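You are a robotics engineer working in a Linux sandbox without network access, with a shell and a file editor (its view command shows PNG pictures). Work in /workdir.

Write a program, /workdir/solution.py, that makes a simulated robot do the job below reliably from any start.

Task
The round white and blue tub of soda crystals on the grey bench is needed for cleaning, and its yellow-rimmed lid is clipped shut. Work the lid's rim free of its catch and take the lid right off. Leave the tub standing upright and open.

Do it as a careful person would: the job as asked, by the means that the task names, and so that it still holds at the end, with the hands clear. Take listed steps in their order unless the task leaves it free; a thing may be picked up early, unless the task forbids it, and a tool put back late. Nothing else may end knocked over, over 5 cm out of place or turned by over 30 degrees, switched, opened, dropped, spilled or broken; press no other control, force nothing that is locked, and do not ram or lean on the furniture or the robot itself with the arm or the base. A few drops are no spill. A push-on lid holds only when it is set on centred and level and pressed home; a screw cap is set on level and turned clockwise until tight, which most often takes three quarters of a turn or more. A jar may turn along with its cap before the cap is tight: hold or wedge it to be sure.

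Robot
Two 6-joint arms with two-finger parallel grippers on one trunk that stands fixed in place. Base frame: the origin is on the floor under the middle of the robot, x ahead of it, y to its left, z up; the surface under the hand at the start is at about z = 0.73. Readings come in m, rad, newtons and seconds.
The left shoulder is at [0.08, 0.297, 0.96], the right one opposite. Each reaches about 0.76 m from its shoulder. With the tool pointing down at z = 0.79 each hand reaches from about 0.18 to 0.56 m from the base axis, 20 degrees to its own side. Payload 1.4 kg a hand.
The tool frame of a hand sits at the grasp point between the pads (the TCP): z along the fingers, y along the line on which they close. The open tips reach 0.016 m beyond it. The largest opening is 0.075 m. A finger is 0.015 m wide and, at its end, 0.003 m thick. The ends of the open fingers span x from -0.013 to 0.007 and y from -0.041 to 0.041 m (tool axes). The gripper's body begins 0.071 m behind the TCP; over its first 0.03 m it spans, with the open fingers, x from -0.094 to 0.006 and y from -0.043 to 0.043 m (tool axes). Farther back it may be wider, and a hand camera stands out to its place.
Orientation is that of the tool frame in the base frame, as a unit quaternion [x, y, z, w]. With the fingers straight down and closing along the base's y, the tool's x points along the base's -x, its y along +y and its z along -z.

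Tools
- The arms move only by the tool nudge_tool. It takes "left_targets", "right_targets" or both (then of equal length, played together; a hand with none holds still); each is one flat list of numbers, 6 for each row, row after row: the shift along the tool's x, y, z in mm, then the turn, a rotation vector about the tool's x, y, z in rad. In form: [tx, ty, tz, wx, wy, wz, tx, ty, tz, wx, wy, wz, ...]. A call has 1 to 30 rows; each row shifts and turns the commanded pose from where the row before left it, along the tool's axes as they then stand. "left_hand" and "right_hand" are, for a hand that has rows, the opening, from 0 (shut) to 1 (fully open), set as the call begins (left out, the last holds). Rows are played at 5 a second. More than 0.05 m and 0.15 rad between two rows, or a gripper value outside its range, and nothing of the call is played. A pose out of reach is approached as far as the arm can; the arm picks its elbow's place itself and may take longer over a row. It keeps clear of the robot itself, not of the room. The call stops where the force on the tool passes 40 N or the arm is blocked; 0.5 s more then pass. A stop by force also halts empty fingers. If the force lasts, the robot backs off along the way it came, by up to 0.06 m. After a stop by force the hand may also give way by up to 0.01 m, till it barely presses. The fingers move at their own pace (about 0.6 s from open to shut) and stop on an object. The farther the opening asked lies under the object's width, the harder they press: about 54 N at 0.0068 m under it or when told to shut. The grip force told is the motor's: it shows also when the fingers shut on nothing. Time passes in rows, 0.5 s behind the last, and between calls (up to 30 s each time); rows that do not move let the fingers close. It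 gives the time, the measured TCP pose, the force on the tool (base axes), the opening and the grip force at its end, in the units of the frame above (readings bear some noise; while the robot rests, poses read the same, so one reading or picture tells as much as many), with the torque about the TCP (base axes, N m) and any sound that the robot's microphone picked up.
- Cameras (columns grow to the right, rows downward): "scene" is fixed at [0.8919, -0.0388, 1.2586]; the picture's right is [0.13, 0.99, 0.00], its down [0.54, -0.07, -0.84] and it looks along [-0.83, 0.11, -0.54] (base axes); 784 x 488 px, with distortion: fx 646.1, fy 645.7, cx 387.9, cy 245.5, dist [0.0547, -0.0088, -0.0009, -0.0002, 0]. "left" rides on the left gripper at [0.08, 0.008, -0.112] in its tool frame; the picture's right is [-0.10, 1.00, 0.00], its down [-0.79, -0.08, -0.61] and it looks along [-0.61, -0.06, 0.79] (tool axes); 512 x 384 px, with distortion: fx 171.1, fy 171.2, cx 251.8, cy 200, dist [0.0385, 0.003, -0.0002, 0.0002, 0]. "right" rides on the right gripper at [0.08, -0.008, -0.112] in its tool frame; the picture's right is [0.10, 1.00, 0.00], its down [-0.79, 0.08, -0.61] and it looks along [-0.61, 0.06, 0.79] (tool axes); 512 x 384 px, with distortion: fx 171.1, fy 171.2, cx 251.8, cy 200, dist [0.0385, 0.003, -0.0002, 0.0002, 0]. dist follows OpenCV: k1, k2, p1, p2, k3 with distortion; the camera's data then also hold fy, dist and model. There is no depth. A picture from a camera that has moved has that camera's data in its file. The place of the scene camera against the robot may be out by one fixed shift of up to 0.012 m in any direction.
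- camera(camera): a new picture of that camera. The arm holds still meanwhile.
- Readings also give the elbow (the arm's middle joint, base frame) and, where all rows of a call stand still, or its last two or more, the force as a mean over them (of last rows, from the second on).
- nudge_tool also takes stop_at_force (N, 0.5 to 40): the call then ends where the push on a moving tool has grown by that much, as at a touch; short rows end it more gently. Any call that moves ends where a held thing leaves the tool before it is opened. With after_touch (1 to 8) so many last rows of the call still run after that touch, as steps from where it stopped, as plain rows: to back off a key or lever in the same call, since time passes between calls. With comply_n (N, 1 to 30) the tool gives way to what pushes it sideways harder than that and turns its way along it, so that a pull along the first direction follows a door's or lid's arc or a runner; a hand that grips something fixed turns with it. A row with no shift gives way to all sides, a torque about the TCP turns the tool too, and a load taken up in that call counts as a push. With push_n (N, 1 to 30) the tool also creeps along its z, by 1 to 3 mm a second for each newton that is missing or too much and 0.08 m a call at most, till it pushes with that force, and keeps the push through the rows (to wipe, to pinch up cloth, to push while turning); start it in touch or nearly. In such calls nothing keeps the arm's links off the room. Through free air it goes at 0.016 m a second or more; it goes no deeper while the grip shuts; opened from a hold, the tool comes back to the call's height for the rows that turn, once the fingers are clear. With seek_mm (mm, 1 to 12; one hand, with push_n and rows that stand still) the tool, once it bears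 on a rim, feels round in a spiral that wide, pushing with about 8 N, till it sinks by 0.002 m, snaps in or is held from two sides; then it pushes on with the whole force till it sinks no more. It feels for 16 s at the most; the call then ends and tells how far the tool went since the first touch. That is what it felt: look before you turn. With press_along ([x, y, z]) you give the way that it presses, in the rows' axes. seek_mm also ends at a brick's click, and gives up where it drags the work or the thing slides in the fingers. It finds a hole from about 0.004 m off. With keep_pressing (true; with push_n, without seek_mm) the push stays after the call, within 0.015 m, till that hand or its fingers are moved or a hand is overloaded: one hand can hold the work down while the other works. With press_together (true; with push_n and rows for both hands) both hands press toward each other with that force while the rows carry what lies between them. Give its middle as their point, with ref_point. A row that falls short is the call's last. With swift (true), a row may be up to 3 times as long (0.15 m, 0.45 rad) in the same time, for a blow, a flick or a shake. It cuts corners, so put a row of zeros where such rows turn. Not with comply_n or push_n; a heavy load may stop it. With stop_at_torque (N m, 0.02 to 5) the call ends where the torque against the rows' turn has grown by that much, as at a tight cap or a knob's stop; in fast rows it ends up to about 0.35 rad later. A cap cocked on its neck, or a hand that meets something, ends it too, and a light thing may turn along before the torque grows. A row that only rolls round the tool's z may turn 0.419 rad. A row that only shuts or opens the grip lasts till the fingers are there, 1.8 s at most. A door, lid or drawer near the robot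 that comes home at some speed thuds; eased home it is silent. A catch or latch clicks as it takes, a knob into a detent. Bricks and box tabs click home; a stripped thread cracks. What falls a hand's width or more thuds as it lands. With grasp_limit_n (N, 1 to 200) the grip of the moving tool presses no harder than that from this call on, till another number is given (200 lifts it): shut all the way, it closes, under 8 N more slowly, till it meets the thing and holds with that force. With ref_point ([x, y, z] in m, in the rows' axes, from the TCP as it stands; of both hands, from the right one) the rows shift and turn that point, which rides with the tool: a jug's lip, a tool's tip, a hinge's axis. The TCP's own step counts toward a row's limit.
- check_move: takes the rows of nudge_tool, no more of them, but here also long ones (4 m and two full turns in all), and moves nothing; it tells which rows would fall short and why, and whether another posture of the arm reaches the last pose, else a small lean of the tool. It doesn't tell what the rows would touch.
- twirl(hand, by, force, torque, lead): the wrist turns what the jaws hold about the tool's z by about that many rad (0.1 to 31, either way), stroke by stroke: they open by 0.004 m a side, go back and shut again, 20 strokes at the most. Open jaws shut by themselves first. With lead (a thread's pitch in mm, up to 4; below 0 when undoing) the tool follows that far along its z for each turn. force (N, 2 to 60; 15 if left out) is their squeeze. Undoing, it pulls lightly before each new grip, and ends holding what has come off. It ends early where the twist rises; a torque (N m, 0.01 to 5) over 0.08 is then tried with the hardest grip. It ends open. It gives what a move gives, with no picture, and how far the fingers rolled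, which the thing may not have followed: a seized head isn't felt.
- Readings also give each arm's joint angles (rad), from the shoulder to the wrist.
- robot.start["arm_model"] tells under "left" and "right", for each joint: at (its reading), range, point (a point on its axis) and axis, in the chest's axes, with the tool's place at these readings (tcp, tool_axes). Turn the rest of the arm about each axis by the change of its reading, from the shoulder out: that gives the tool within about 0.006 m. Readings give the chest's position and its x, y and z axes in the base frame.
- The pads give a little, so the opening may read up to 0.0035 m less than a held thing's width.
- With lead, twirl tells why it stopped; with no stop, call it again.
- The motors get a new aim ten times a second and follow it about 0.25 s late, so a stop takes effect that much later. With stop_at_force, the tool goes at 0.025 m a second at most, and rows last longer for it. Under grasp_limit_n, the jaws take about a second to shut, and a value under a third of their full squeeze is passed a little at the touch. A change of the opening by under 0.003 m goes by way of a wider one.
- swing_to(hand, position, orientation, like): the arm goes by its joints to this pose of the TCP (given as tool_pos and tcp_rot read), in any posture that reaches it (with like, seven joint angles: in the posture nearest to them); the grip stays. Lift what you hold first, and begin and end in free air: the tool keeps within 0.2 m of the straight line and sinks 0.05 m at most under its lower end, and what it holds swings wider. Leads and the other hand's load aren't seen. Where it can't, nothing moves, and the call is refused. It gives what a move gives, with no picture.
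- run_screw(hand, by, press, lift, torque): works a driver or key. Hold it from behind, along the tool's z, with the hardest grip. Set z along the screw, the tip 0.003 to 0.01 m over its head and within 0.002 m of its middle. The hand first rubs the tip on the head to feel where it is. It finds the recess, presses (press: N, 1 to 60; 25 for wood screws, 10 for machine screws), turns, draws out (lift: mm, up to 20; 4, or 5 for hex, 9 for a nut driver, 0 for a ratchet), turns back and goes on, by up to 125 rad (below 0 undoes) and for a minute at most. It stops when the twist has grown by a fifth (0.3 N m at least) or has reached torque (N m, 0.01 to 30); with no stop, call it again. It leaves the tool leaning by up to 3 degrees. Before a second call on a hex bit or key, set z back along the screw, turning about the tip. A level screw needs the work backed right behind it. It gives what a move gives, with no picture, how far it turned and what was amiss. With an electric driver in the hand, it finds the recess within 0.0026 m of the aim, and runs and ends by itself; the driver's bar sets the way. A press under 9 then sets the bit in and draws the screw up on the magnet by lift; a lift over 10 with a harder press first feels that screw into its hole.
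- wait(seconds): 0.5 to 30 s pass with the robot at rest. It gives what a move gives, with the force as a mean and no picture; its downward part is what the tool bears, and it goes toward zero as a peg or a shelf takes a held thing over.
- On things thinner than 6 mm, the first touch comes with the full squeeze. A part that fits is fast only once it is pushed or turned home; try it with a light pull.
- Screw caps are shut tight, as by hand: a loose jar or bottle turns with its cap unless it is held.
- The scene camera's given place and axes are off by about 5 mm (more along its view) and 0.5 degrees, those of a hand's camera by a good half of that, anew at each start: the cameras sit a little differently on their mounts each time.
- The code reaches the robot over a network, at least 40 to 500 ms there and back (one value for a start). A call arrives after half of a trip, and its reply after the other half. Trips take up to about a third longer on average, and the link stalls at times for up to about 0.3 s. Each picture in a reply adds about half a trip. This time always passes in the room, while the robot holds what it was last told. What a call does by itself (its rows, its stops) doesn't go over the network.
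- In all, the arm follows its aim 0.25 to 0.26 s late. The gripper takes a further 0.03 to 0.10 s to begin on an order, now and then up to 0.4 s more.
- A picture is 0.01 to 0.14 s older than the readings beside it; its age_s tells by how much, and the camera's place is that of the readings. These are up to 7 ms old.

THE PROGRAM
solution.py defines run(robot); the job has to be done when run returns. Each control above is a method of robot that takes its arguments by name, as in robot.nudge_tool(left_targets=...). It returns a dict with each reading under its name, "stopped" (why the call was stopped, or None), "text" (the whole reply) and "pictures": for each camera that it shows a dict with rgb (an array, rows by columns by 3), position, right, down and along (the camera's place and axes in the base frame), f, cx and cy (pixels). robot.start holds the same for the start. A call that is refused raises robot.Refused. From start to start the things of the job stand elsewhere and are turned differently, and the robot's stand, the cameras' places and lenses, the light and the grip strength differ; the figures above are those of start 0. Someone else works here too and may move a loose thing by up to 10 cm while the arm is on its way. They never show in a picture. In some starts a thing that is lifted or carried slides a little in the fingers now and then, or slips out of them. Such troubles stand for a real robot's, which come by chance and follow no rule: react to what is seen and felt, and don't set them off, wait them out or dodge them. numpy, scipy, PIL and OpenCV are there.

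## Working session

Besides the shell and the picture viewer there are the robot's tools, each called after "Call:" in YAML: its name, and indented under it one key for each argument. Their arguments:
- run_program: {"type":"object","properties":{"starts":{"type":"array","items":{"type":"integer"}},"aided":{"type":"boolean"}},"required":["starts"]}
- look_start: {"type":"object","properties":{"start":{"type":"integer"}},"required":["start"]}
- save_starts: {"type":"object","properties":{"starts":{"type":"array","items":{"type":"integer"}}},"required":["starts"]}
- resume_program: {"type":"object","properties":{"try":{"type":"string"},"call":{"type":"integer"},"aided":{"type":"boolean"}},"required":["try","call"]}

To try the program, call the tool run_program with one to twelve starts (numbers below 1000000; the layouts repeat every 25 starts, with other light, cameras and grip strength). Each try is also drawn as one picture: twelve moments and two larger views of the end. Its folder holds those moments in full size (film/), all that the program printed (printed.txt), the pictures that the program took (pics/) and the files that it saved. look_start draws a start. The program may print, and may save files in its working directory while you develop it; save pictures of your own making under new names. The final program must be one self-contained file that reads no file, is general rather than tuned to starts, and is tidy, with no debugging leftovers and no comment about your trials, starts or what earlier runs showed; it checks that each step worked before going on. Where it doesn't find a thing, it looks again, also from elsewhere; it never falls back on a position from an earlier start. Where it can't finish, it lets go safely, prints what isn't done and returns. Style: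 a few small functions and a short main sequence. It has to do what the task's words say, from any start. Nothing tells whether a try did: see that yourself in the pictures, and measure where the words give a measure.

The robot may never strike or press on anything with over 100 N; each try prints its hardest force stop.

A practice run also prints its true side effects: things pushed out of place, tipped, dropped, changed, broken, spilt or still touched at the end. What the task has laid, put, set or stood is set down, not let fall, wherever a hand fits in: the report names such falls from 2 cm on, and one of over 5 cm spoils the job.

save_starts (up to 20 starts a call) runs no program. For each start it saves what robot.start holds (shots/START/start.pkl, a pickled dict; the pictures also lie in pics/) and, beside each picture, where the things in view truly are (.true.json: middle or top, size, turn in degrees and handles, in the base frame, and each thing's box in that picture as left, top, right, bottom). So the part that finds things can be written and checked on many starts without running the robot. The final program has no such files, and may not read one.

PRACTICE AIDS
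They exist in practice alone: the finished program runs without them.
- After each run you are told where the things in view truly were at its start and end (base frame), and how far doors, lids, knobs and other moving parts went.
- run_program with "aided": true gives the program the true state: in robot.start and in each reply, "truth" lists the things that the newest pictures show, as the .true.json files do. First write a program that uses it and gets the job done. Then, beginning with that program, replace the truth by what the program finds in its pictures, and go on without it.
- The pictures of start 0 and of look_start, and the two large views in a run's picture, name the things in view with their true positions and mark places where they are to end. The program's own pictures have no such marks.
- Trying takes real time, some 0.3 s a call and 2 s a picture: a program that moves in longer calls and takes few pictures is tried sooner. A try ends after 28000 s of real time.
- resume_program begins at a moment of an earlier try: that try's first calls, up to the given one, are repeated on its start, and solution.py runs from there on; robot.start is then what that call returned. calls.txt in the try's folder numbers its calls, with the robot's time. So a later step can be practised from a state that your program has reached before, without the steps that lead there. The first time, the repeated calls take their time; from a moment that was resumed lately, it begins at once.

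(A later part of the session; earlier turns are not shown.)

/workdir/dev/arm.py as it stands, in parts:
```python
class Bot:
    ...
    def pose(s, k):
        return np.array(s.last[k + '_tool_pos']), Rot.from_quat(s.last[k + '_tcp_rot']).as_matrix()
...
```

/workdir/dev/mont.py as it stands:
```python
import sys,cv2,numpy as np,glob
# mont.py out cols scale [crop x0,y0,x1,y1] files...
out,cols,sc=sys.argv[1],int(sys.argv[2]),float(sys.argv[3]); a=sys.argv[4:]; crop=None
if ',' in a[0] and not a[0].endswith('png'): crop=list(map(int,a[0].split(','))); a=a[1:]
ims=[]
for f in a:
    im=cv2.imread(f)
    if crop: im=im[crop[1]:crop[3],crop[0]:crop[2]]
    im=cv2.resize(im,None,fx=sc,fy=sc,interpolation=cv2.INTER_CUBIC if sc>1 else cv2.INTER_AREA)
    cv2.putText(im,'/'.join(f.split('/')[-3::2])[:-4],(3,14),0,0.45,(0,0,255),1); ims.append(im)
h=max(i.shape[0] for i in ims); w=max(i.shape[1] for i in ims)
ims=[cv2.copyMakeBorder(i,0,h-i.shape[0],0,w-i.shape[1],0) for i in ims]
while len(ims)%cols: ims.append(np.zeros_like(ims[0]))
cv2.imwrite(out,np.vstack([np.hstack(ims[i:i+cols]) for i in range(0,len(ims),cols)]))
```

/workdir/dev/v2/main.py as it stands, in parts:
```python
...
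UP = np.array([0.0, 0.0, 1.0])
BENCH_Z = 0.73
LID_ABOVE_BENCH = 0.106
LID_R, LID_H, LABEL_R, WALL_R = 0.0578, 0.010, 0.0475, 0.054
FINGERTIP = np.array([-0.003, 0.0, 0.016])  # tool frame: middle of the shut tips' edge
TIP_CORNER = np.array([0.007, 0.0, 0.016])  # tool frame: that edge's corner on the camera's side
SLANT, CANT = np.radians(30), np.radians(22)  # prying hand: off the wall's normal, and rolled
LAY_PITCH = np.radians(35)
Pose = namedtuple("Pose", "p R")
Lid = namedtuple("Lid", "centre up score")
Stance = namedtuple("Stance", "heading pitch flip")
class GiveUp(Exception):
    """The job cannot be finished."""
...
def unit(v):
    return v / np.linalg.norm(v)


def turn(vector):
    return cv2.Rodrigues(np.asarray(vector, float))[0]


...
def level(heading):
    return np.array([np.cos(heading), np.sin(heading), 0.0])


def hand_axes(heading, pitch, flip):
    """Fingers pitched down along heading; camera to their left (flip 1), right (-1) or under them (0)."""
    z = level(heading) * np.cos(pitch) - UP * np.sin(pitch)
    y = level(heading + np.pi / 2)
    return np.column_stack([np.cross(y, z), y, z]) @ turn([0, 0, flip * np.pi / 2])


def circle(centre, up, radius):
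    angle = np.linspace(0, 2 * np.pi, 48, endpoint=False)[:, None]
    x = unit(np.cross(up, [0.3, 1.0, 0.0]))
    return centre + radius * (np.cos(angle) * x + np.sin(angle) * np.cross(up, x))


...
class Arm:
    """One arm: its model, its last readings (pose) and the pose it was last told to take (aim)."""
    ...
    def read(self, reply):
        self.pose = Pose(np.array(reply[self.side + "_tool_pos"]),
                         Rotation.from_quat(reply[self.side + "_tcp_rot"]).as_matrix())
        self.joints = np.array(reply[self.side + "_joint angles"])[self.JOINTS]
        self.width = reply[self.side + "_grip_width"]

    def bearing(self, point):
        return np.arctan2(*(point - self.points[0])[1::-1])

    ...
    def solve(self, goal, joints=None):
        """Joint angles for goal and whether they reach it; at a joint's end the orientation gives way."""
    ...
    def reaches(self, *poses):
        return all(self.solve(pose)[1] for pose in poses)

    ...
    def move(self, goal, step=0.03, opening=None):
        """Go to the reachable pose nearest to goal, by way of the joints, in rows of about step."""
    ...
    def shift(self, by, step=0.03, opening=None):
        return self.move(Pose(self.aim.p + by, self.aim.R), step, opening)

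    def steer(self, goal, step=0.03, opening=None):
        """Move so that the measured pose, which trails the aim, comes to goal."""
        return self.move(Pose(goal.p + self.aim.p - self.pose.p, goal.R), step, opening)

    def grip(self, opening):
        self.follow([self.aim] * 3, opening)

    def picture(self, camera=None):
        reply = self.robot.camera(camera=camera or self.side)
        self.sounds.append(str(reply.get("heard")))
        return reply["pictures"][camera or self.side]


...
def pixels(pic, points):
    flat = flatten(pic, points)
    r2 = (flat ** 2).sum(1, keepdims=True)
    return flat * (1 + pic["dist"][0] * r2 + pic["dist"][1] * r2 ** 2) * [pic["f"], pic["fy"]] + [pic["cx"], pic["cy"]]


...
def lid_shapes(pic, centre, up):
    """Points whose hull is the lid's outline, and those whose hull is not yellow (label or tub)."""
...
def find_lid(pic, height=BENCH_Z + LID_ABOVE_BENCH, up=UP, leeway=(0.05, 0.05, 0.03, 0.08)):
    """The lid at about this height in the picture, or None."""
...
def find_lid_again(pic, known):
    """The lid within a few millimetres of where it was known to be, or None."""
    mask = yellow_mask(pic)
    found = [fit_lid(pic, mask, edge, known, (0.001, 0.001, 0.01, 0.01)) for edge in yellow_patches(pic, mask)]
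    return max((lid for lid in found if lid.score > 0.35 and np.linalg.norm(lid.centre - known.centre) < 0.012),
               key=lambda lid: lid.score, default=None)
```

```bash
cd /workdir/dev/v2; cat > act.py <<'E'


# ---------------------------------------------------------------- seeing the bench

CELL, MAP_CELLS = 0.002, 320


def bench_map(pic, lid):
    """The bench around the tub as seen from straight above, and where that view is valid."""
    offsets = (np.stack(np.mgrid[:MAP_CELLS, :MAP_CELLS], -1).reshape(-1, 2) - MAP_CELLS / 2) * CELL
    points = lid.centre + np.column_stack([offsets, np.full(len(offsets), -LID_ABOVE_BENCH)]) @ tilt_to(lid.up).T
    where = pixels(pic, points).astype(np.float32).reshape(MAP_CELLS, MAP_CELLS, 2)
    return cv2.remap(pic["rgb"].astype(np.float32) + 1, where, None, cv2.INTER_LINEAR)


def clear_spots(pic, lid):
    """Offsets from the tub of places with room for the lid, the best first."""
    return [np.array([-0.11, -0.11, 0])]


# ---------------------------------------------------------------- steps

def tilt_to(up):
    return turn(np.cross(UP, up))


def overlook(arm, point):
    """Take a picture of point from above."""
    heading = arm.bearing(point)
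    arm.shift(UP * max(0, 0.93 - arm.pose.p[2]))
    arm.move(Pose(np.r_[(point - 0.2 * level(heading))[:2], BENCH_Z + 0.29], hand_axes(heading, 1.1, 0)), opening=1.0)
    return arm.picture()


def park(arm):
    heading = 0.25 * arm.sign
    arm.move(Pose(np.r_[(arm.points[0] + 0.27 * level(heading))[:2], BENCH_Z + 0.29], hand_axes(heading, 1.4, 0)))


def locate(arm):
    """Where the lid is on the tub: from the scene camera, else from the hand above the bench."""
    lid = find_lid(arm.picture("scene"))
    for x, y in ((0.6, 0.0), (0.48, 0.0), (0.7, 0.15), (0.65, -0.2)):
        lid = lid or find_lid(overlook(arm, np.array([x, y, BENCH_Z])))
    if lid is None:
        raise GiveUp("the tub was not found")
    return lid


def standoff_pose(lid, stance):
    R = tilt_to(lid.up) @ hand_axes(*stance)
    return Pose(lid.centre - 0.115 * level(stance.heading) - 0.02 * R[:, 0] + 0.06 * UP, R)


def pry_pose(lid, stance, depth):
    """The shut tips' upper corner just under the rim, depth beyond the wall; the lower finger leads."""
    R = tilt_to(lid.up) @ hand_axes(*stance) @ turn([0, 0, stance.flip * CANT])
    inward = tilt_to(lid.up) @ level(stance.heading + stance.flip * SLANT)
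    return Pose(lid.centre + inward * (depth - WALL_R) - lid.up * (LID_H / 2 + 0.0065) - R @ TIP_CORNER, R)


def pinch_pose(lid, stance, depth):
    """The rim between the tips, which are depth beyond the wall."""
    R = tilt_to(lid.up) @ hand_axes(*stance)
    return Pose(lid.centre + tilt_to(lid.up) @ level(stance.heading) * (depth - WALL_R) - R @ FINGERTIP, R)


def choose_stance(arm, lid):
    """The most level way of the hand to the rim that the arm can take, or None."""
    for pitch in np.radians([0, 4, 8, 12, 16, 20]):
        for away in np.radians([30, 40, 20, 50, 10, 60, 0, 70]):
            for flip in (-arm.sign, arm.sign):
                stance = Stance(arm.bearing(lid.centre) - arm.sign * away, pitch, flip)
                if arm.reaches(pry_pose(lid, stance, 0.02), pry_pose(lid, stance, -0.02), standoff_pose(lid, stance),
                               pinch_pose(lid, stance, -0.02), pinch_pose(lid, stance, 0.02)):
                    return stance
    return None


def face_tub(arm, lid, opening):
    """Bring the hand before the tub; the lid as the hand's camera places it, and the stance."""
    for _ in range(5):
        stance = choose_stance(arm, lid)
        if stance is None:
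            raise GiveUp("the tub is out of reach")
        arm.move(standoff_pose(lid, stance), opening=opening)
        seen = find_lid(arm.picture(), lid.centre[2], lid.up)
        if seen and np.linalg.norm(seen.centre - lid.centre) < 0.012 and seen.up @ lid.up > 0.999:
            return seen, stance
        lid = seen or locate(arm)
    raise GiveUp("the hand's camera does not show the lid")


def close_in(arm, lid, stance, pose_at, depth):
    """Bring the tips to the wall, checking on the way that the lid is still there; the lid, or None."""
    arm.move(pose_at(lid, stance, -0.035))
    arm.steer(pose_at(lid, stance, -0.02), 0.01)
    lid = find_lid_again(arm.picture(), lid)
    if lid:
        arm.steer(pose_at(lid, stance, -0.01), 0.005)
        arm.steer(pose_at(lid, stance, depth), 0.005)
    return lid


def back_off(arm, stance):
    arm.shift(-0.035 * level(stance.heading), 0.01)


def pry(arm, lid):
    """Spread the fingers between wall and rim until the catch is heard to let go."""
    for attempt in range(6):
        lid, stance = face_tub(arm, lid, 0.0)
        if close_in(arm, lid, stance, pry_pose, 0.006):
            arm.shift(0.005 * level(stance.heading + stance.flip * SLANT), 0.003, opening=0.3)
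            arm.picture()
        back_off(arm, stance)
        if "pop" in " ".join(arm.sounds):
            return lid
    raise GiveUp("the lid is still clipped on")


def take_lid(arm, lid):
    """Pinch the loose lid by its rim and lift it clear of the tub."""
    for attempt in range(4):
        lid, stance = face_tub(arm, lid, 0.45)
        if close_in(arm, lid, stance, pinch_pose, 0.003):
            arm.grip(0.0)
            arm.picture()
            if 0.005 < arm.width < 0.014:
                arm.shift(0.055 * UP, 0.008)
                arm.picture()
                if arm.width > 0.005:
                    return lid, stance
            arm.grip(0.45)
        back_off(arm, stance)
    raise GiveUp("the loose lid is still on the tub")


def lay_pose(arm, spot, flip, height):
    """The hand, pitched down, with its tips height above the near rim of a lid lying at spot."""
    heading = arm.bearing(spot)
    R = hand_axes(heading, LAY_PITCH, flip)
    return Pose(spot - WALL_R * level(heading) + height * UP - R @ FINGERTIP, R)


def lay_lid(arm, spot, flip):
    """Lower the lid's far edge onto the bench, then let the near edge down on the lower finger."""
    far_edge_down = 2 * LID_R * np.sin(LAY_PITCH)
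    arm.move(lay_pose(arm, spot, flip, LID_ABOVE_BENCH + 0.085), 0.02)
    arm.picture()
    arm.steer(lay_pose(arm, spot, flip, far_edge_down + 0.02), 0.015)
    arm.picture()
    arm.steer(lay_pose(arm, spot, flip, far_edge_down - 0.005), 0.005)
    arm.picture()
    arm.grip(0.25)
    arm.picture()
    arm.steer(lay_pose(arm, spot, flip, 0.03), 0.006)
    arm.picture()
    arm.steer(lay_pose(arm, spot, flip, 0.005), 0.006)
    arm.picture()
    arm.shift(-0.03 * level(arm.bearing(spot)), 0.006)
    arm.picture()


def run(robot):
    arm, other = Arm(robot, "left"), Arm(robot, "right")
    try:
        park(other)
        lid = pry(arm, locate(arm))
        pic = overlook(arm, lid.centre)
        offset = clear_spots(pic, find_lid(pic))[0]
        lid, stance = take_lid(arm, lid)
        spot = lid.centre + offset - LID_ABOVE_BENCH * UP
        lay_lid(arm, spot, stance.flip)
        overlook(arm, lid.centre)
    except GiveUp as trouble:
        print("Not done:", trouble)
E
cat > log.py <<'E'


# ---- dev logging
np.set_printoptions(precision=3, suppress=True, linewidth=200)
_log = open('log.txt', 'w'); _n = [0]
def L(*a): print(*a, file=_log, flush=True)
def _fmt(x):
    if isinstance(x, Lid): return f'Lid({(x.centre*1000).round(1)} {x.up[:2]} {x.score:.2f})'
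    if isinstance(x, Stance): return f'St({np.degrees(x.heading):.0f},{np.degrees(x.pitch):.0f},{x.flip})'
    if isinstance(x, (tuple, list)): return '(' + ' '.join(map(_fmt, x[:4])) + ')'
    return 'pic' if isinstance(x, dict) else str(x)
def _wrap(name):
    f = globals().get(name)
    if f is None: return
    def g(*a, **k):
        r = f(*a, **k); L(' ', name, '->', _fmt(r)); return r
    globals()[name] = g
for _x in 'find_lid find_lid_again choose_stance close_in pry take_lid lay_lid locate clear_spots choose_spot'.split(): _wrap(_x)
class _Spy:
    def __init__(s, r): s.r = r; s.start = r.start; s.Refused = r.Refused; s.n = 0
    def __getattr__(s, name):
        def call(**k):
            rep = getattr(s.r, name)(**k); s.n += 1
            side = 'right' if 'right_targets' in k or k.get('camera') == 'right' else 'left'
            notes = [l for l in rep['text'].split('\n') if l.strip() and not l.startswith(('left_', 'right_', 'chest', 'clock', 'taken', 'stops so far', 'truth')) and 'picture' not in l and 'joints allow' not in l]
            if name == 'camera':
                t = rep.get('truth'); t = (t['things'] if isinstance(t, dict) else t) or []
                L(s.n, 'camera', k['camera'], *[f"{x['name'][-3:]} {x['centre']} y{x['yaw']:.0f} t{x['tilt']}" for x in t if x['name'] in ('lid', 'soda crystals tub')], *notes)
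                cv2.imwrite(f'c{s.n:03d}.jpg', rep['pictures'][k['camera']]['rgb'][:, :, ::-1])
            else:
                L(s.n, f"t={rep['clock']:.1f}", side[0], len(k.get(side + '_targets', [])) // 6, 'rows', (np.array(rep[side + '_tool_pos']) * 1000).round(1), 'F', rep[side + '_force'], 'w', rep[side + '_grip_width'], 'q', np.round(rep[side + '_joint angles'], 2)[[0, 1, 3, 4, 5, 6]], *notes)
            return rep
        return call
_run = run
def run(robot): _run(_Spy(robot))
E
cat > mk.sh <<'E'
#!/bin/bash
cd /workdir/dev/v2; cat main.py act.py "$@" > /workdir/solution.py
E
chmod +x mk.sh; ./mk.sh log.py
cat > ts.py <<'E'
import pickle,time,types
exec(open('main.py').read()); exec(open('act.py').read())
np.set_printoptions(precision=2,suppress=True,linewidth=170)
XY=[(.454,.066),(.615,.047),(.667,-.081),(.578,-.129),(.611,.055),(.576,-.045),(.643,.011),(.552,-.095),(.642,.013),(.588,.024),(.624,.184),(.556,-.004),(.702,.1),(.643,.126),(.635,.003),(.523,.088),(.496,.03),(.569,.019),(.581,-.021),(.555,.12),(.692,.061),(.611,.083),(.404,.008),(.553,.067),(.658,-.146)]
rob=types.SimpleNamespace(start=pickle.load(open('../../shots/0/start.pkl','rb')))
arm=Arm(rob,'left')
if __name__=='__main__':
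  print(hand_axes(0,0,1), hand_axes(0,0,1)@turn([0,0,CANT]),hand_axes(0,np.pi/2,0))
  for i,xy in enumerate(XY):
    t=time.time(); lid=Lid(np.r_[xy,.836],unit(np.array([-.03,.01,1])),1); st=choose_stance(arm,lid)
    spot=lid.centre+[-.11,-.11,-.106]
    print(i,xy,st and (np.degrees(st[:2]).round(),st.flip), st and arm.solve(pry_pose(lid,st,0))[0], st and [arm.reaches(lay_pose(arm,spot,st.flip,h)) for h in (.19,0)], round(time.time()-t,1))
E
python3 ts.py
```

```text
[[ 0.  0.  1.]
 [ 1.  0.  0.]
 [-0.  1.  0.]] [[ 0.   -0.    1.  ]
 [ 0.93 -0.37  0.  ]
 [ 0.37  0.93  0.  ]] [[-1.  0.  0.]
 [ 0.  1.  0.]
 [-0.  0. -1.]]
0 (0.454, 0.066) (array([-71.,   4.]), -1) [-0.02  1.13  2.03 -1.42  0.32  1.78] [True, True] 0.1
1 (0.615, 0.047) (array([-54.,   0.]), -1) [ 0.05  1.37  1.47 -1.3   0.67  1.97] [True, True] 0.0
2 (0.667, -0.081) (array([-62.,   0.]), 1) [ 0.46  1.37  1.46 -1.29  0.94 -1.96] [True, True] 0.0
3 (0.578, -0.129) (array([-70.,   0.]), -1) [ 0.35  1.53  1.03 -1.02  0.71  1.95] [True, True] 0.0
4 (0.611, 0.055) (array([-54.,   0.]), -1) [ 0.03  1.36  1.51 -1.33  0.66  1.97] [True, True] 0.0
5 (0.576, -0.045) (array([-64.,   0.]), -1) [ 0.22  1.38  1.41 -1.26  0.68  1.96] [True, True] 0.0
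6 (0.643, 0.011) (array([-56.,   0.]), -1) [ 0.11  1.46  1.2  -1.13  0.7   1.97] [True, True] 0.0
7 (0.552, -0.095) (array([-69.,   0.]), -1) [ 0.31  1.4   1.34 -1.21  0.68  1.96] [True, True] 0.0
8 (0.642, 0.013) (array([-56.,   0.]), -1) [ 0.11  1.46  1.22 -1.14  0.7   1.97] [True, True] 0.0
9 (0.588, 0.024) (array([-58.,   0.]), -1) [ 0.09  1.34  1.55 -1.36  0.66  1.97] [True, True] 0.0
10 (0.624, 0.184) (array([-52.,   0.]), -1) [-0.22  1.39  1.4  -1.29  0.45  1.99] [True, True] 0.0
11 (0.556, -0.004) (array([-61.,   0.]), -1) [ 0.15  1.32  1.62 -1.41  0.65  1.96] [True, True] 0.0
12 (0.702, 0.1) (array([-47.,   0.]), -1) [-0.03  1.54  1.02 -1.03  0.71  1.97] [True, True] 0.0
13 (0.643, 0.126) (array([-47.,   0.]), -1) [-0.09  1.37  1.47 -1.31  0.67  1.98] [True, True] 0.0
14 (0.635, 0.003) (array([-57.,   0.]), -1) [ 0.12  1.45  1.23 -1.15  0.7   1.96] [True, True] 0.0
15 (0.523, 0.088) (array([-75.,   0.]), -1) [-0.06  1.35  1.51 -1.38  0.21  2.01] [True, True] 0.1
16 (0.496, 0.03) (array([-82.,   0.]), -1) [ 0.07  1.35  1.5  -1.35  0.21  1.99] [True, True] 0.1
17 (0.569, 0.019) (array([-69.,   0.]), -1) [ 0.08  1.4   1.38 -1.25  0.45  1.97] [True, True] 0.0
18 (0.581, -0.021) (array([-62.,   0.]), -1) [ 0.17  1.37  1.46 -1.29  0.67  1.96] [True, True] 0.0
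19 (0.555, 0.12) (array([-70.,   0.]), -1) [-0.12  1.39  1.42 -1.32  0.23  2.02] [True, True] 0.1
20 (0.692, 0.061) (array([-51.,   0.]), -1) [ 0.03  1.55  1.   -1.01  0.71  1.97] [True, True] 0.0
21 (0.611, 0.083) (array([-51.,   0.]), -1) [-0.02  1.34  1.56 -1.37  0.65  1.97] [True, True] 0.0
22 (0.404, 0.008) (array([-80.,   4.]), -1) [ 0.14  1.11  2.06 -1.42  0.31  1.76] [True, True] 0.1
23 (0.553, 0.067) (array([-65.,   0.]), -1) [-0.01  1.33  1.58 -1.39  0.42  1.98] [True, True] 0.0
24 (0.658, -0.146) (array([-67.,   0.]), 1) [ 0.54  1.44  1.26 -1.16  0.95 -1.96] [True, True] 0.0
```

Call:
run_program:
  starts: [1,0]
  aided: true

```text
start 1: the program ran to its end; ended at 70 s after 67 calls; force stops 0; side effects: none; picture: runs/020_start1/film.png
truly, at the start (base frame, m): soda crystals tub middle [0.615, 0.047, 0.784], turned -45.0 degrees; lid middle [0.615, 0.047, 0.836], turned -45.0 degrees; light switch middle [0.335, -0.412, 0.782], turned to 60.0 degrees (shut 0.0, open 60.0); aluminium blank middle [0.509, -0.371, 0.771], turned -135.0 degrees; aluminium blank middle [0.569, -0.311, 0.771], turned -135.0 degrees; vice switch middle [0.285, -0.462, 0.782], turned to 0.0 degrees (shut 0.0, open 60.0); main switch middle [0.385, -0.467, 0.795], turned to 90.0 degrees (shut 0.0, open 90.0); blank rack middle [0.556, -0.359, 0.741], turned -135.0 degrees; aluminium blank middle [0.604, -0.346, 0.771], turned -135.0 degrees
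truly, at the end (base frame, m): soda crystals tub middle [0.614, 0.036, 0.784], turned -45.0 degrees; lid middle [0.614, 0.036, 0.836], turned -45.0 degrees; light switch middle [0.335, -0.412, 0.782], turned to 60.0 degrees (shut 0.0, open 60.0); main switch middle [0.385, -0.467, 0.795], turned to 90.0 degrees (shut 0.0, open 90.0); vice switch middle [0.285, -0.462, 0.782], turned to 0.0 degrees (shut 0.0, open 60.0); program switch middle [0.232, -0.515, 0.782], turned to 0.0 degrees (shut 0.0, open 60.0); aluminium blank middle [0.509, -0.371, 0.771], turned -135.0 degrees; milled heart middle [0.772, -0.144, 0.743], turned -131.0 degrees; chip brush middle [0.903, 0.016, 0.738], turned -131.0 degrees; table button middle [0.182, -0.567, 0.775], slid to -0.0 (shut 0.0, open 0.004); milled heart middle [0.726, -0.191, 0.743], turned -138.0 degrees; parts tray middle [0.726, -0.189, 0.739], turned -134.0 degrees; aluminium blank middle [0.569, -0.311, 0.771], turned -135.0 degrees; blank rack middle [0.556, -0.359, 0.741], turned -135.0 degrees; aluminium blank middle [0.604, -0.346, 0.771], turned -135.0 degrees
truly, parts that move: light switch turns from 0 (shut) to 60 (open) degrees: 60 at the start, 60 to 60 on the way, 60 at the end; vice switch turns from 0 (shut) to 60 (open) degrees: 0 at the start, 0 to 0 on the way, 0 at the end; main switch turns from 0 (shut) to 90 (open) degrees: 90 at the start, 90 to 90 on the way, 90 at the end; program switch turns from 0 (shut) to 60 (open) degrees: 0 at the start, 0 to 0 on the way, 0 at the end; table button slides from 0 (shut) to 4 (open) mm: -0 at the start, -0 to -0 on the way, -0 at the end
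Not done: the lid is still clipped on

start 0: the program ran to its end; ended at 55 s after 45 calls; force stops 0; side effects: none; picture: runs/020_start0/film.png
truly, at the start (base frame, m): soda crystals tub middle [0.454, 0.066, 0.784], turned -94.0 degrees; lid middle [0.454, 0.066, 0.836], turned -94.0 degrees; chip brush middle [0.557, 0.15, 0.738], turned -86.0 degrees; milled heart middle [0.578, -0.056, 0.743], turned -86.0 degrees; milled heart middle [0.578, -0.122, 0.743], turned -93.0 degrees; parts tray middle [0.577, -0.12, 0.739], turned -89.0 degrees
truly, at the end (base frame, m): soda crystals tub middle [0.454, 0.047, 0.784], turned -97.0 degrees; light switch middle [0.428, -0.555, 0.782], turned to 60.0 degrees (shut 0.0, open 60.0); aluminium blank middle [0.552, -0.403, 0.771], turned -90.0 degrees; aluminium blank middle [0.552, -0.318, 0.771], turned -90.0 degrees; main switch middle [0.502, -0.558, 0.795], turned to 90.0 degrees (shut 0.0, open 90.0); vice switch middle [0.428, -0.625, 0.782], turned to 0.0 degrees (shut 0.0, open 60.0); aluminium blank middle [0.602, -0.318, 0.771], turned -90.0 degrees; blank rack middle [0.577, -0.36, 0.741], turned -90.0 degrees; program switch middle [0.428, -0.7, 0.782], turned to 0.0 degrees (shut 0.0, open 60.0); lid middle [0.332, -0.047, 0.735], turned -77.0 degrees
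truly, parts that move: light switch turns from 0 (shut) to 60 (open) degrees: 60 at the start, 60 to 60 on the way, 60 at the end; main switch turns from 0 (shut) to 90 (open) degrees: 90 at the start, 90 to 90 on the way, 90 at the end; vice switch turns from 0 (shut) to 60 (open) degrees: 0 at the start, 0 to 0 on the way, 0 at the end; program switch turns from 0 (shut) to 60 (open) degrees: 0 at the start, 0 to 0 on the way, 0 at the end
```

```bash
cd /workdir/runs; ls 020_start0 | tr '\n' ' ' | cut -c1-400; echo; cut -c1-170 020_start0/log.txt; echo; cut -c1-150 020_start1/log.txt | head -40
```

```text
c002.jpg c004.jpg c006.jpg c009.jpg c013.jpg c017.jpg c019.jpg c022.jpg c026.jpg c028.jpg c030.jpg c032.jpg c034.jpg c036.jpg c038.jpg c040.jpg c042.jpg c045.jpg calls.txt film film.png log.txt pics printed.txt solution.py 

1 t=2.8 r 11 rows [ 322.4 -364.2 1019.9] F [3.5, -0.5, 2.4] w 0.075 q [-0.24  0.02  1.63  1.33  1.58  0.01]
2 camera scene tub [0.454, 0.066, 0.784] y-94 t0 lid [0.454, 0.066, 0.836] y-94 t0
  find_lid -> Lid([466.7  57.3 837.6] [-0.001 -0.004] 0.68)
  locate -> Lid([466.7  57.3 837.6] [-0.001 -0.004] 0.68)
  choose_stance -> St(-81,0,-1)
3 t=7.3 l 16 rows [470.5 172.  902.2] F [0.8, -0.1, 1.7] w 0.0 q [-0.1   0.89  1.96 -1.2   0.08  1.48]
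4 camera left tub [0.454, 0.066, 0.784] y-94 t0 lid [0.454, 0.066, 0.836] y-94 t0
  find_lid -> Lid([445.2  63.1 841.4] [-0.001  0.008] 0.51)
  choose_stance -> St(-72,4,-1)
5 t=8.8 l 2 rows [426.6 175.8 898.6] F [3.2, 0.7, -4.5] w 0.0 q [-0.13  0.7   2.27 -1.07  0.18  1.26]
6 camera left tub [0.454, 0.066, 0.784] y-94 t0 lid [0.454, 0.066, 0.836] y-94 t0
  find_lid -> Lid([449.1  60.3 843. ] [-0.006  0.004] 0.45)
7 t=10.6 l 4 rows [466.  164.9 833.1] F [-3.6, -0.7, 1.4] w 0.0 q [-0.09  1.06  2.03 -1.27  0.24  1.69]
8 t=11.7 l 2 rows [464.6 151.1 828.2] F [-2.5, 0.3, 3.2] w 0.0 q [-0.06  1.09  2.03 -1.31  0.27  1.72]
9 camera left tub [0.454, 0.066, 0.784] y-94 t0 lid [0.454, 0.066, 0.836] y-94 t0
  find_lid_again -> Lid([448.5  60.  842.4] [-0.009  0.005] 0.61)
10 t=13.2 l 3 rows [465.3 139.8 829.8] F [0.7, 1.5, 0.1] w 0.0 q [-0.03  1.09  2.03 -1.34  0.3   1.74]
11 t=14.7 l 4 rows [465.5 130.1 830.7] F [2.4, 2.6, 1.0] w 0.0 q [-0.    1.09  2.04 -1.38  0.34  1.76]
  close_in -> Lid([448.5  60.  842.4] [-0.009  0.005] 0.61)
12 t=15.8 l 2 rows [462.9 123.5 829.3] F [-0.9, 2.4, 3.2] w 0.0221 q [ 0.01  1.09  2.06 -1.41  0.36  1.79] heard: pop
13 camera left tub [0.45, 0.055, 0.784] y-96 t0 lid [0.45, 0.055, 0.838] y-98 t1
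14 t=17.5 l 4 rows [447.8 151.4 823.3] F [2.1, -1.0, -1.5] w 0.0221 q [-0.06  1.09  2.1  -1.4   0.27  1.74]
  pry -> Lid([449.1  60.3 843. ] [-0.006  0.004] 0.45)
15 t=18.9 l 4 rows [446.4 150.5 929.6] F [3.1, -1.1, -3.2] w 0.0221 q [-0.06  0.68  2.23 -1.12  0.27  1.74]
16 t=23.0 l 17 rows [ 280.   166.7 1015.4] F [2.2, -0.9, -1.3] w 0.075 q [ 0.54 -0.31  1.97  1.02  1.56 -0.  ]
17 camera left tub [0.45, 0.055, 0.784] y-96 t0 lid [0.45, 0.055, 0.837] y-93 t0
  find_lid -> Lid([447.1  51.2 856.6] [-0.005  0.014] 0.50)
  clear_spots -> ([-0.11 -0.11  0.  ])
  choose_stance -> St(-72,4,-1)
18 t=27.3 l 15 rows [434.9 175.5 905.9] F [1.1, 0.9, 1.6] w 0.0334 q [-0.13  0.67  2.25 -1.02  0.21  1.24]
19 camera left tub [0.45, 0.055, 0.784] y-96 t0 lid [0.45, 0.055, 0.837] y-93 t0
  find_lid -> Lid([443.5  50.2 844.2] [0.001 0.003] 0.49)
20 t=28.9 l 3 rows [409.8 152.2 848.8] F [1.3, 1.6, 2.6] w 0.0334 q [-0.07  0.89  2.32 -1.4   0.26  1.32]
21 t=29.9 l 2 rows [408.8 133.9 843.8] F [-2.1, 0.1, -0.4] w 0.0334 q [-0.02  0.92  2.32 -1.45  0.31  1.36]
22 camera left tub [0.45, 0.055, 0.784] y-96 t0 lid [0.45, 0.055, 0.837] y-93 t0
  find_lid_again -> Lid([443.2  49.8 846.1] [-0.006  0.002] 0.44)
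23 t=31.5 l 3 rows [414.4 124.2 845.8] F [-2.4, 1.5, 3.4] w 0.0334 q [ 0.01  0.92  2.3  -1.44  0.34  1.37]
24 t=32.8 l 3 rows [419.1 114.7 847.1] F [-2.8, 2.2, 1.6] w 0.0334 q [ 0.04  0.92  2.28 -1.44  0.36  1.39]
  close_in -> Lid([443.2  49.8 846.1] [-0.006  0.002] 0.44)
25 t=34.3 l 3 rows [419.5 114.8 846.5] F [-2.9, 2.2, 3.4] w 0.0085 q [ 0.04  0.92  2.28 -1.43  0.37  1.39]
26 camera left tub [0.454, 0.047, 0.784] y-97 t0 lid [0.454, 0.047, 0.837] y-94 t0
27 t=36.5 l 7 rows [421.7 111.6 896.7] F [1.5, -1.6, -5.5] w 0.0083 q [ 0.05  0.72  2.32 -1.28  0.37  1.39]
28 camera left tub [0.454, 0.047, 0.784] y-97 t0 lid [0.455, 0.044, 0.875] y-95 t13
  take_lid -> (Lid([443.5  50.2 844.2] [0.001 0.003] 0.49) St(-72,4,-1))
29 t=39.6 l 11 rows [293.1  -9.1 937. ] F [3.2, -1.8, -2.9] w 0.0083 q [ 0.75 -0.12  2.55 -0.24  1.43  1.47]
30 camera left tub [0.454, 0.047, 0.784] y-97 t0 lid [0.331, -0.045, 0.874] y-84 t45
31 t=41.9 l 7 rows [289.4  -9.2 837.9] F [0.6, -0.1, 2.2] w 0.0083 q [ 0.76  0.31  2.7  -0.83  1.44  1.48]
32 camera left tub [0.454, 0.047, 0.784] y-97 t0 lid [0.329, -0.045, 0.776] y-84 t45
33 t=43.8 l 6 rows [294.7 -13.7 830.9] F [-0.8, 1.0, 4.6] w 0.0083 q [ 0.76  0.41  2.71 -0.99  1.43  1.48] left hand out of reach, approached as far as the arm can: row 5
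34 camera left tub [0.454, 0.047, 0.784] y-97 t0 lid [0.336, -0.053, 0.773] y-82 t41
35 t=45.5 l 3 rows [294.8 -13.8 831.4] F [-0.4, 0.6, 0.0] w 0.0182 q [ 0.76  0.41  2.71 -0.99  1.43  1.48] left hand out of reach, approached as far as the arm can: row 1
36 camera left tub [0.454, 0.047, 0.784] y-97 t0 lid [0.336, -0.053, 0.77] y-81 t38
37 t=46.6 l 9 rows [293.5 -12.5 825.4] F [1.5, -1.4, 1.5] w 0.0182 q [ 0.75  0.46  2.72 -1.05  1.43  1.48] left hand out of reach, approached as far as the arm can: row 1
38 camera left tub [0.454, 0.047, 0.784] y-97 t0 lid [0.334, -0.052, 0.768] y-80 t35
39 t=47.7 l 12 rows [293.3 -12.6 825.3] F [0.7, -1.2, 2.6] w 0.0182 q [ 0.76  0.46  2.72 -1.05  1.43  1.48] left hand out of reach, approached as far as the arm can: row 
40 camera left tub [0.454, 0.047, 0.784] y-97 t0 lid [0.334, -0.052, 0.768] y-80 t35
41 t=49.6 l 5 rows [282.1   7.1 825.7] F [1.6, -3.1, -2.3] w 0.0182 q [ 0.73  0.39  2.79 -1.02  1.42  1.48]
42 camera left tub [0.454, 0.047, 0.784] y-97 t0 lid [0.332, -0.047, 0.735] y-77 t0
  lay_lid -> None
43 t=51.3 l 4 rows [266.3  22.3 916.5] F [1.0, -1.8, -2.5] w 0.0182 q [ 0.72 -0.22  2.72 -0.29  1.4   1.45]
44 t=54.6 l 13 rows [ 270.2  165.1 1146.4] F [-1.1, 2.1, -6.8] w 0.0746 q [ 0.55 -0.21  1.35  1.46  1.53 -0.01]
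45 camera left tub [0.454, 0.047, 0.784] y-97 t0 lid [0.332, -0.047, 0.735] y-77 t0

1 t=2.4 r 9 rows [ 322.7 -367.4 1017.2] F [5.3, -0.9, 3.5] w 0.075 q [-0.25  0.02  1.65  1.31  1.57  0.  ]
2 camera scene tub [0.615, 0.047, 0.784] y-45 t0 lid [0.615, 0.047, 0.836] y-45 t0
  find_lid -> None
3 t=3.5 l 1 rows [356.8 168.8 949.2] F [0.0, 0.7, 0.2] w 0.075 q [0.36 0.36 1.53 1.25 1.56 0.36]
4 t=5.4 l 6 rows [ 424.6   98.2 1014.3] F [5.9, -2.6, 2.8] w 0.075 q [0.5  0.31 1.34 1.03 1.57 0.01]
5 camera left tub [0.615, 0.047, 0.784] y-45 t0 lid [0.615, 0.047, 0.836] y-45 t0
  find_lid -> Lid([626.7  37.5 859.8] [-0.029  0.025] 0.52)
  locate -> Lid([626.7  37.5 859.8] [-0.029  0.025] 0.52)
  choose_stance -> St(-55,0,-1)
6 t=9.8 l 16 rows [577.4 141.7 925.2] F [-1.8, -0.8, 3.0] w 0.0 q [-0.    0.94  1.8  -1.24  0.61  1.61]
7 camera left tub [0.615, 0.047, 0.784] y-45 t0 lid [0.615, 0.047, 0.836] y-45 t0
  find_lid -> Lid([617.8  43.  846.4] [-0.035  0.01 ] 0.46)
  choose_stance -> St(-55,0,-1)
8 t=10.9 l 1 rows [569.  147.  910.9] F [5.0, -0.4, -1.6] w 0.0 q [-0.02  0.96  1.84 -1.29  0.6   1.6 ]
9 camera left tub [0.615, 0.047, 0.784] y-45 t0 lid [0.615, 0.047, 0.836] y-45 t0
  find_lid -> Lid([618.6  43.1 846.4] [-0.037  0.002] 0.40)
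10 t=12.7 l 4 rows [607.2 148.3 836.7] F [-5.1, -0.1, 4.4] w 0.0 q [-0.02  1.32  1.49 -1.29  0.6   1.96]
11 t=13.7 l 2 rows [607.7 135.6 831.5] F [-4.2, 0.1, 3.8] w 0.0 q [ 0.01  1.34  1.48 -1.3   0.62  1.96]
12 camera left tub [0.615, 0.047, 0.784] y-45 t0 lid [0.615, 0.047, 0.836] y-45 t0
  find_lid_again -> Lid([618.4  43.  843.6] [-0.038  0.001] 0.50)
13 t=15.3 l 3 rows [608.  124.9 827.7] F [-6.6, 0.5, 6.1] w 0.0 q [ 0.03  1.35  1.46 -1.3   0.65  1.96]
14 t=16.7 l 4 rows [612.  107.3 831.5] F [-3.8, 1.0, 3.6] w 0.0 q [ 0.07  1.35  1.44 -1.28  0.68  1.96]
  close_in -> Lid([618.4  43.  843.6] [-0.038  0.001] 0.50)
15 t=17.8 l 2 rows [614.6 107.  829.8] F [-2.8, 2.0, 3.0] w 0.022 q [ 0.07  1.35  1.44 -1.26  0.7   1.96]
16 camera left tub [0.615, 0.045, 0.784] y-45 t0 lid [0.615, 0.045, 0.836] y-45 t0
17 t=19.4 l 4 rows [592.2 127.8 816.6] F [4.1, -0.3, -5.1] w 0.022 q [ 0.03  1.34  1.56 -1.33  0.65  1.96]
  choose_stance -> St(-55,0,-1)
18 t=21.0 l 4 rows [569.5 147.7 900.3] F [5.4, -1.8, -4.0] w 0.0 q [-0.02  0.97  1.84 -1.27  0.6   1.58]
19 camera left tub [0.615, 0.045, 0.784] y-45 t0 lid [0.615, 0.045, 0.836] y-45 t0
  find_lid -> Lid([618.7  41.  846.6] [-0.039 -0.011] 0.43)
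20 t=22.8 l 4 rows [606.9 147.3 838.7] F [-6.0, 0.4, 4.4] w 0.0 q [-0.01  1.31  1.5  -1.28  0.6   1.94]
21 t=23.8 l 2 rows [607.4 133.7 833.2] F [-4.9, 0.1, 3.7] w 0.0 q [ 0.01  1.32  1.49 -1.28  0.63  1.94]
22 camera left tub [0.615, 0.045, 0.784] y-45 t0 lid [0.615, 0.045, 0.836] y-45 t0
  find_lid_again -> Lid([618.5  40.9 843.5] [-0.039 -0.012] 0.57)
23 t=25.3 l 3 rows [609.9 121.8 831. ] F [-6.7, 0.5, 5.9] w 0.0 q [ 0.04  1.34  1.47 -1.28  0.65  1.94]
24 t=26.8 l 4 rows [611.2 105.6 828.7] F [-6.0, 1.6, 4.5] w 0.0 q [ 0.07  1.35  1.44 -1.27  0.69  1.94]
  close_in -> Lid([618.5  40.9 843.5] [-0.039 -0.012] 0.57)
25 t=27.8 l 2 rows [614.2 105.2 828.3] F [-3.8, 2.8, 2.8] w 0.022 q [ 0.07  1.35  1.44 -1.26  0.7   1.94]
26 camera left tub [0.615, 0.043, 0.784] y-45 t0 lid [0.615, 0.043, 0.836] y-45 t0
27 t=29.5 l 4 rows [590.6 124.6 814.7] F [4.0, -0.8, -5.3] w 0.022 q [ 0.04  1.34  1.56 -1.33  0.65  1.94]
```

```bash
cd /workdir/dev; python3 mont.py v.png 4 2 170,90,370,260 ../runs/020_start1/c0{12,16,22,26,36,46,56,66}.jpg ../runs/020_start0/c0{09,13,26,28}.jpg; grep -A1 -E "w 0.022 .*" ../runs/020_start1/log.txt | grep camera | cut -c1-80
```

```text
16 camera left tub [0.615, 0.045, 0.784] y-45 t0 lid [0.615, 0.045, 0.836] y-45 
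26 camera left tub [0.615, 0.043, 0.784] y-45 t0 lid [0.615, 0.043, 0.836] y-45 
36 camera left tub [0.615, 0.041, 0.784] y-45 t0 lid [0.615, 0.041, 0.836] y-45 
46 camera left tub [0.614, 0.04, 0.784] y-45 t0 lid [0.614, 0.04, 0.836] y-45 t0
56 camera left tub [0.614, 0.037, 0.784] y-46 t0 lid [0.614, 0.037, 0.836] y-46 
66 camera left tub [0.614, 0.036, 0.784] y-46 t0 lid [0.614, 0.036, 0.836] y-46 
```

View /workdir/dev/v.png

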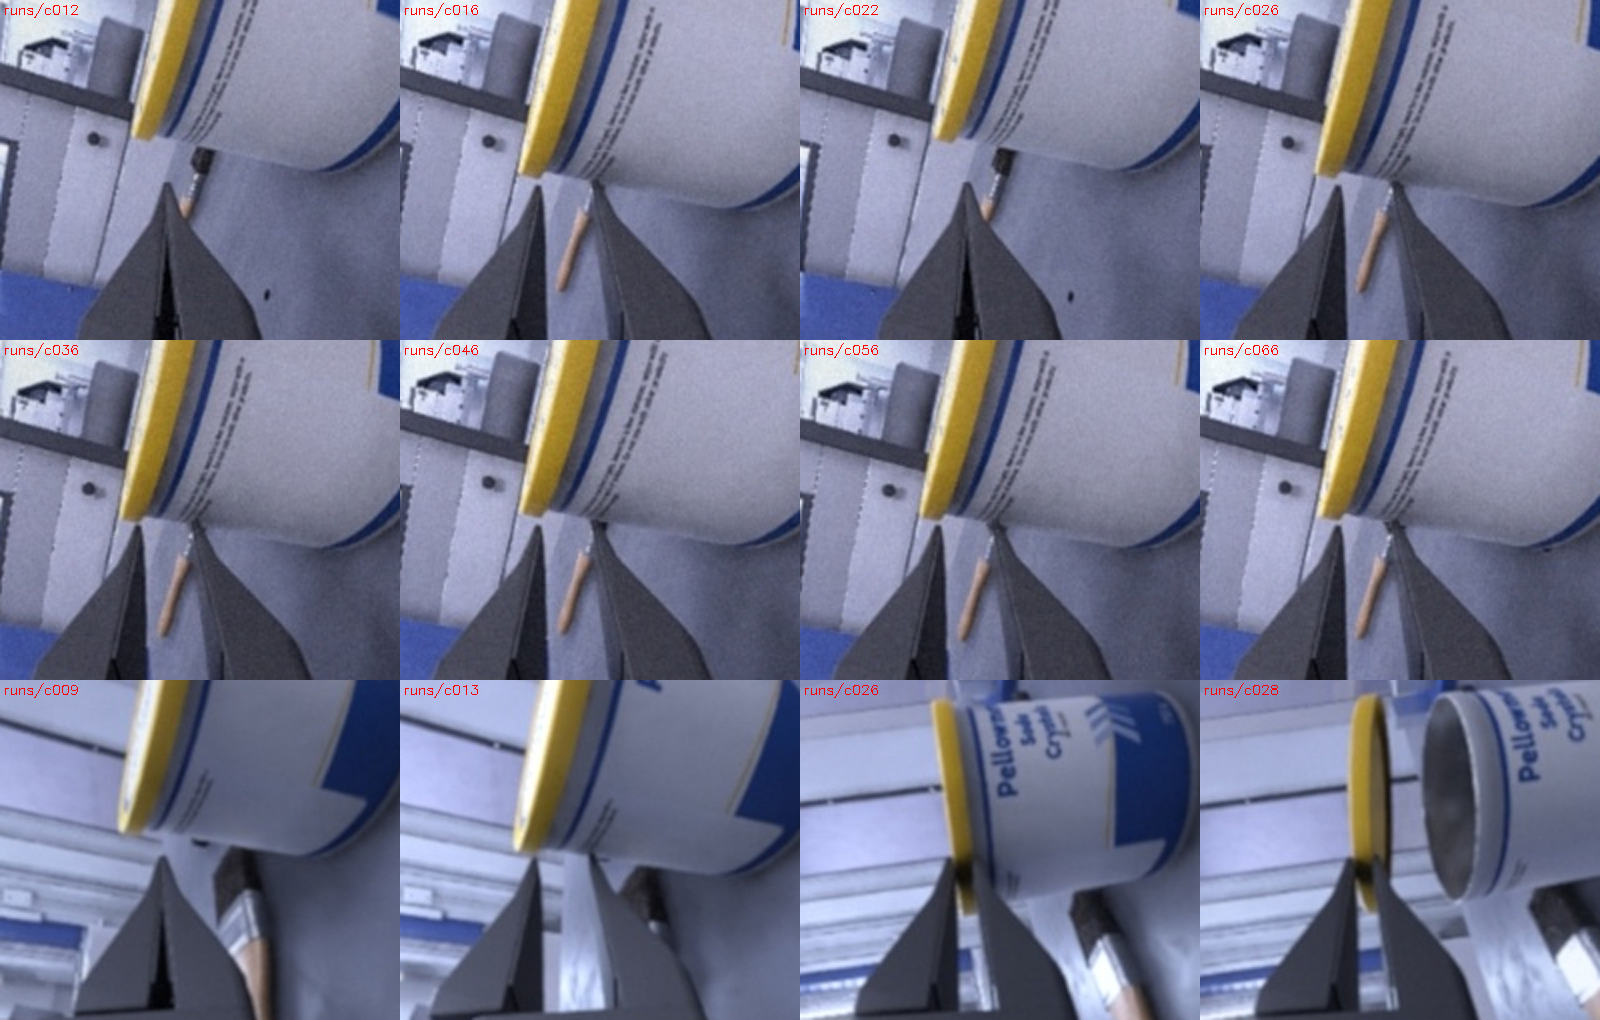

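```bash
cd /workdir/dev/v2; cat > util.py <<'E'
import pickle,json,glob,sys,time,types
exec(open('/workdir/dev/v2/main.py').read()); exec(open('/workdir/dev/v2/act.py').read())
np.set_printoptions(precision=3,suppress=True,linewidth=170)
def load_pic(f):
    p=json.load(open(f[:-4]+'.json')); p={k:np.array(v) if isinstance(v,list) else v for k,v in p.items()}
    p['rgb']=cv2.imread(f)[:,:,::-1].copy(); return p
def draw(pic,lid,s=2):
    im=cv2.resize(pic['rgb'][:,:,::-1],None,fx=s,fy=s,interpolation=cv2.INTER_CUBIC)
    if lid:
      for P in lid_shapes(pic,lid.centre,lid.up):
        cv2.polylines(im,[cv2.convexHull(((pixels(pic,P)*s+(s-1)/2)*16).clip(-1e6,1e6).astype(np.int32))],True,(0,0,255),1,cv2.LINE_AA,4)
    return im
def sheet(ims,cols,out='/workdir/dev/v.png'):
    h=max(i.shape[0] for i in ims); w=max(i.shape[1] for i in ims)
    ims=[cv2.copyMakeBorder(i,0,h-i.shape[0],0,w-i.shape[1],0) for i in ims]
    while len(ims)%cols: ims.append(ims[0]*0)
    cv2.imwrite(out,np.vstack([np.hstack(ims[i:i+cols]) for i in range(0,len(ims),cols)]))
E
cat > t1.py <<'E'
exec(open('util.py').read())
ims=[]
for s in range(24):
    S=pickle.load(open(f'../../shots/{s}/start.pkl','rb')); p=S['pictures']['left']
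    P=np.array(S['left_tool_pos']); R=Rotation.from_quat(S['left_tcp_rot']).as_matrix(); w=S['left_grip_width']/2
    px=pixels(p,P+np.array([[.007,w,.016],[.007,-w,.016],[-.013,w,.016],[-.013,-w,.016]])@R.T)
    if s<8: print(s,(R.T@(p['position']-P)*1000).round(1),R.T@p['along'],p['f'],p['cx'],p['cy'],w)
    k=4; x0,y0=int(p['cx'])-62,int(p['cy'])-32
    im=cv2.resize(p['rgb'][y0:y0+60,x0:x0+116,::-1],None,fx=k,fy=k,interpolation=cv2.INTER_CUBIC)
    for i,q in enumerate(px): cv2.circle(im,tuple(((q-[x0,y0]+.5)*k).astype(int)),2,(0,0,255) if i<2 else (0,255,0),-1)
    ims.append(im)
sheet(ims,4)
E
python3 t1.py
```

```text
0 [  79.8    8.1 -111.5] [-0.611 -0.06   0.79 ] 171.1 251.8 200.0 0.0375
1 [  80.1    7.8 -111.6] [-0.609 -0.059  0.791] 171.1 251.8 200.0 0.0375
2 [  79.7    7.5 -111.4] [-0.609 -0.059  0.791] 171.1 251.8 200.0 0.03755
3 [  79.6    7.8 -111.6] [-0.61  -0.059  0.79 ] 171.1 251.8 200.0 0.0375
4 [  79.6    7.5 -111.6] [-0.61  -0.059  0.79 ] 171.1 251.8 200.0 0.03755
5 [  79.3    7.3 -110.6] [-0.608 -0.06   0.792] 171.1 251.8 200.0 0.0375
6 [  79.9    7.9 -111.8] [-0.608 -0.059  0.792] 171.1 251.8 200.0 0.0375
7 [  79.9    7.9 -111.2] [-0.61  -0.061  0.79 ] 171.1 251.8 200.0 0.03745
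```

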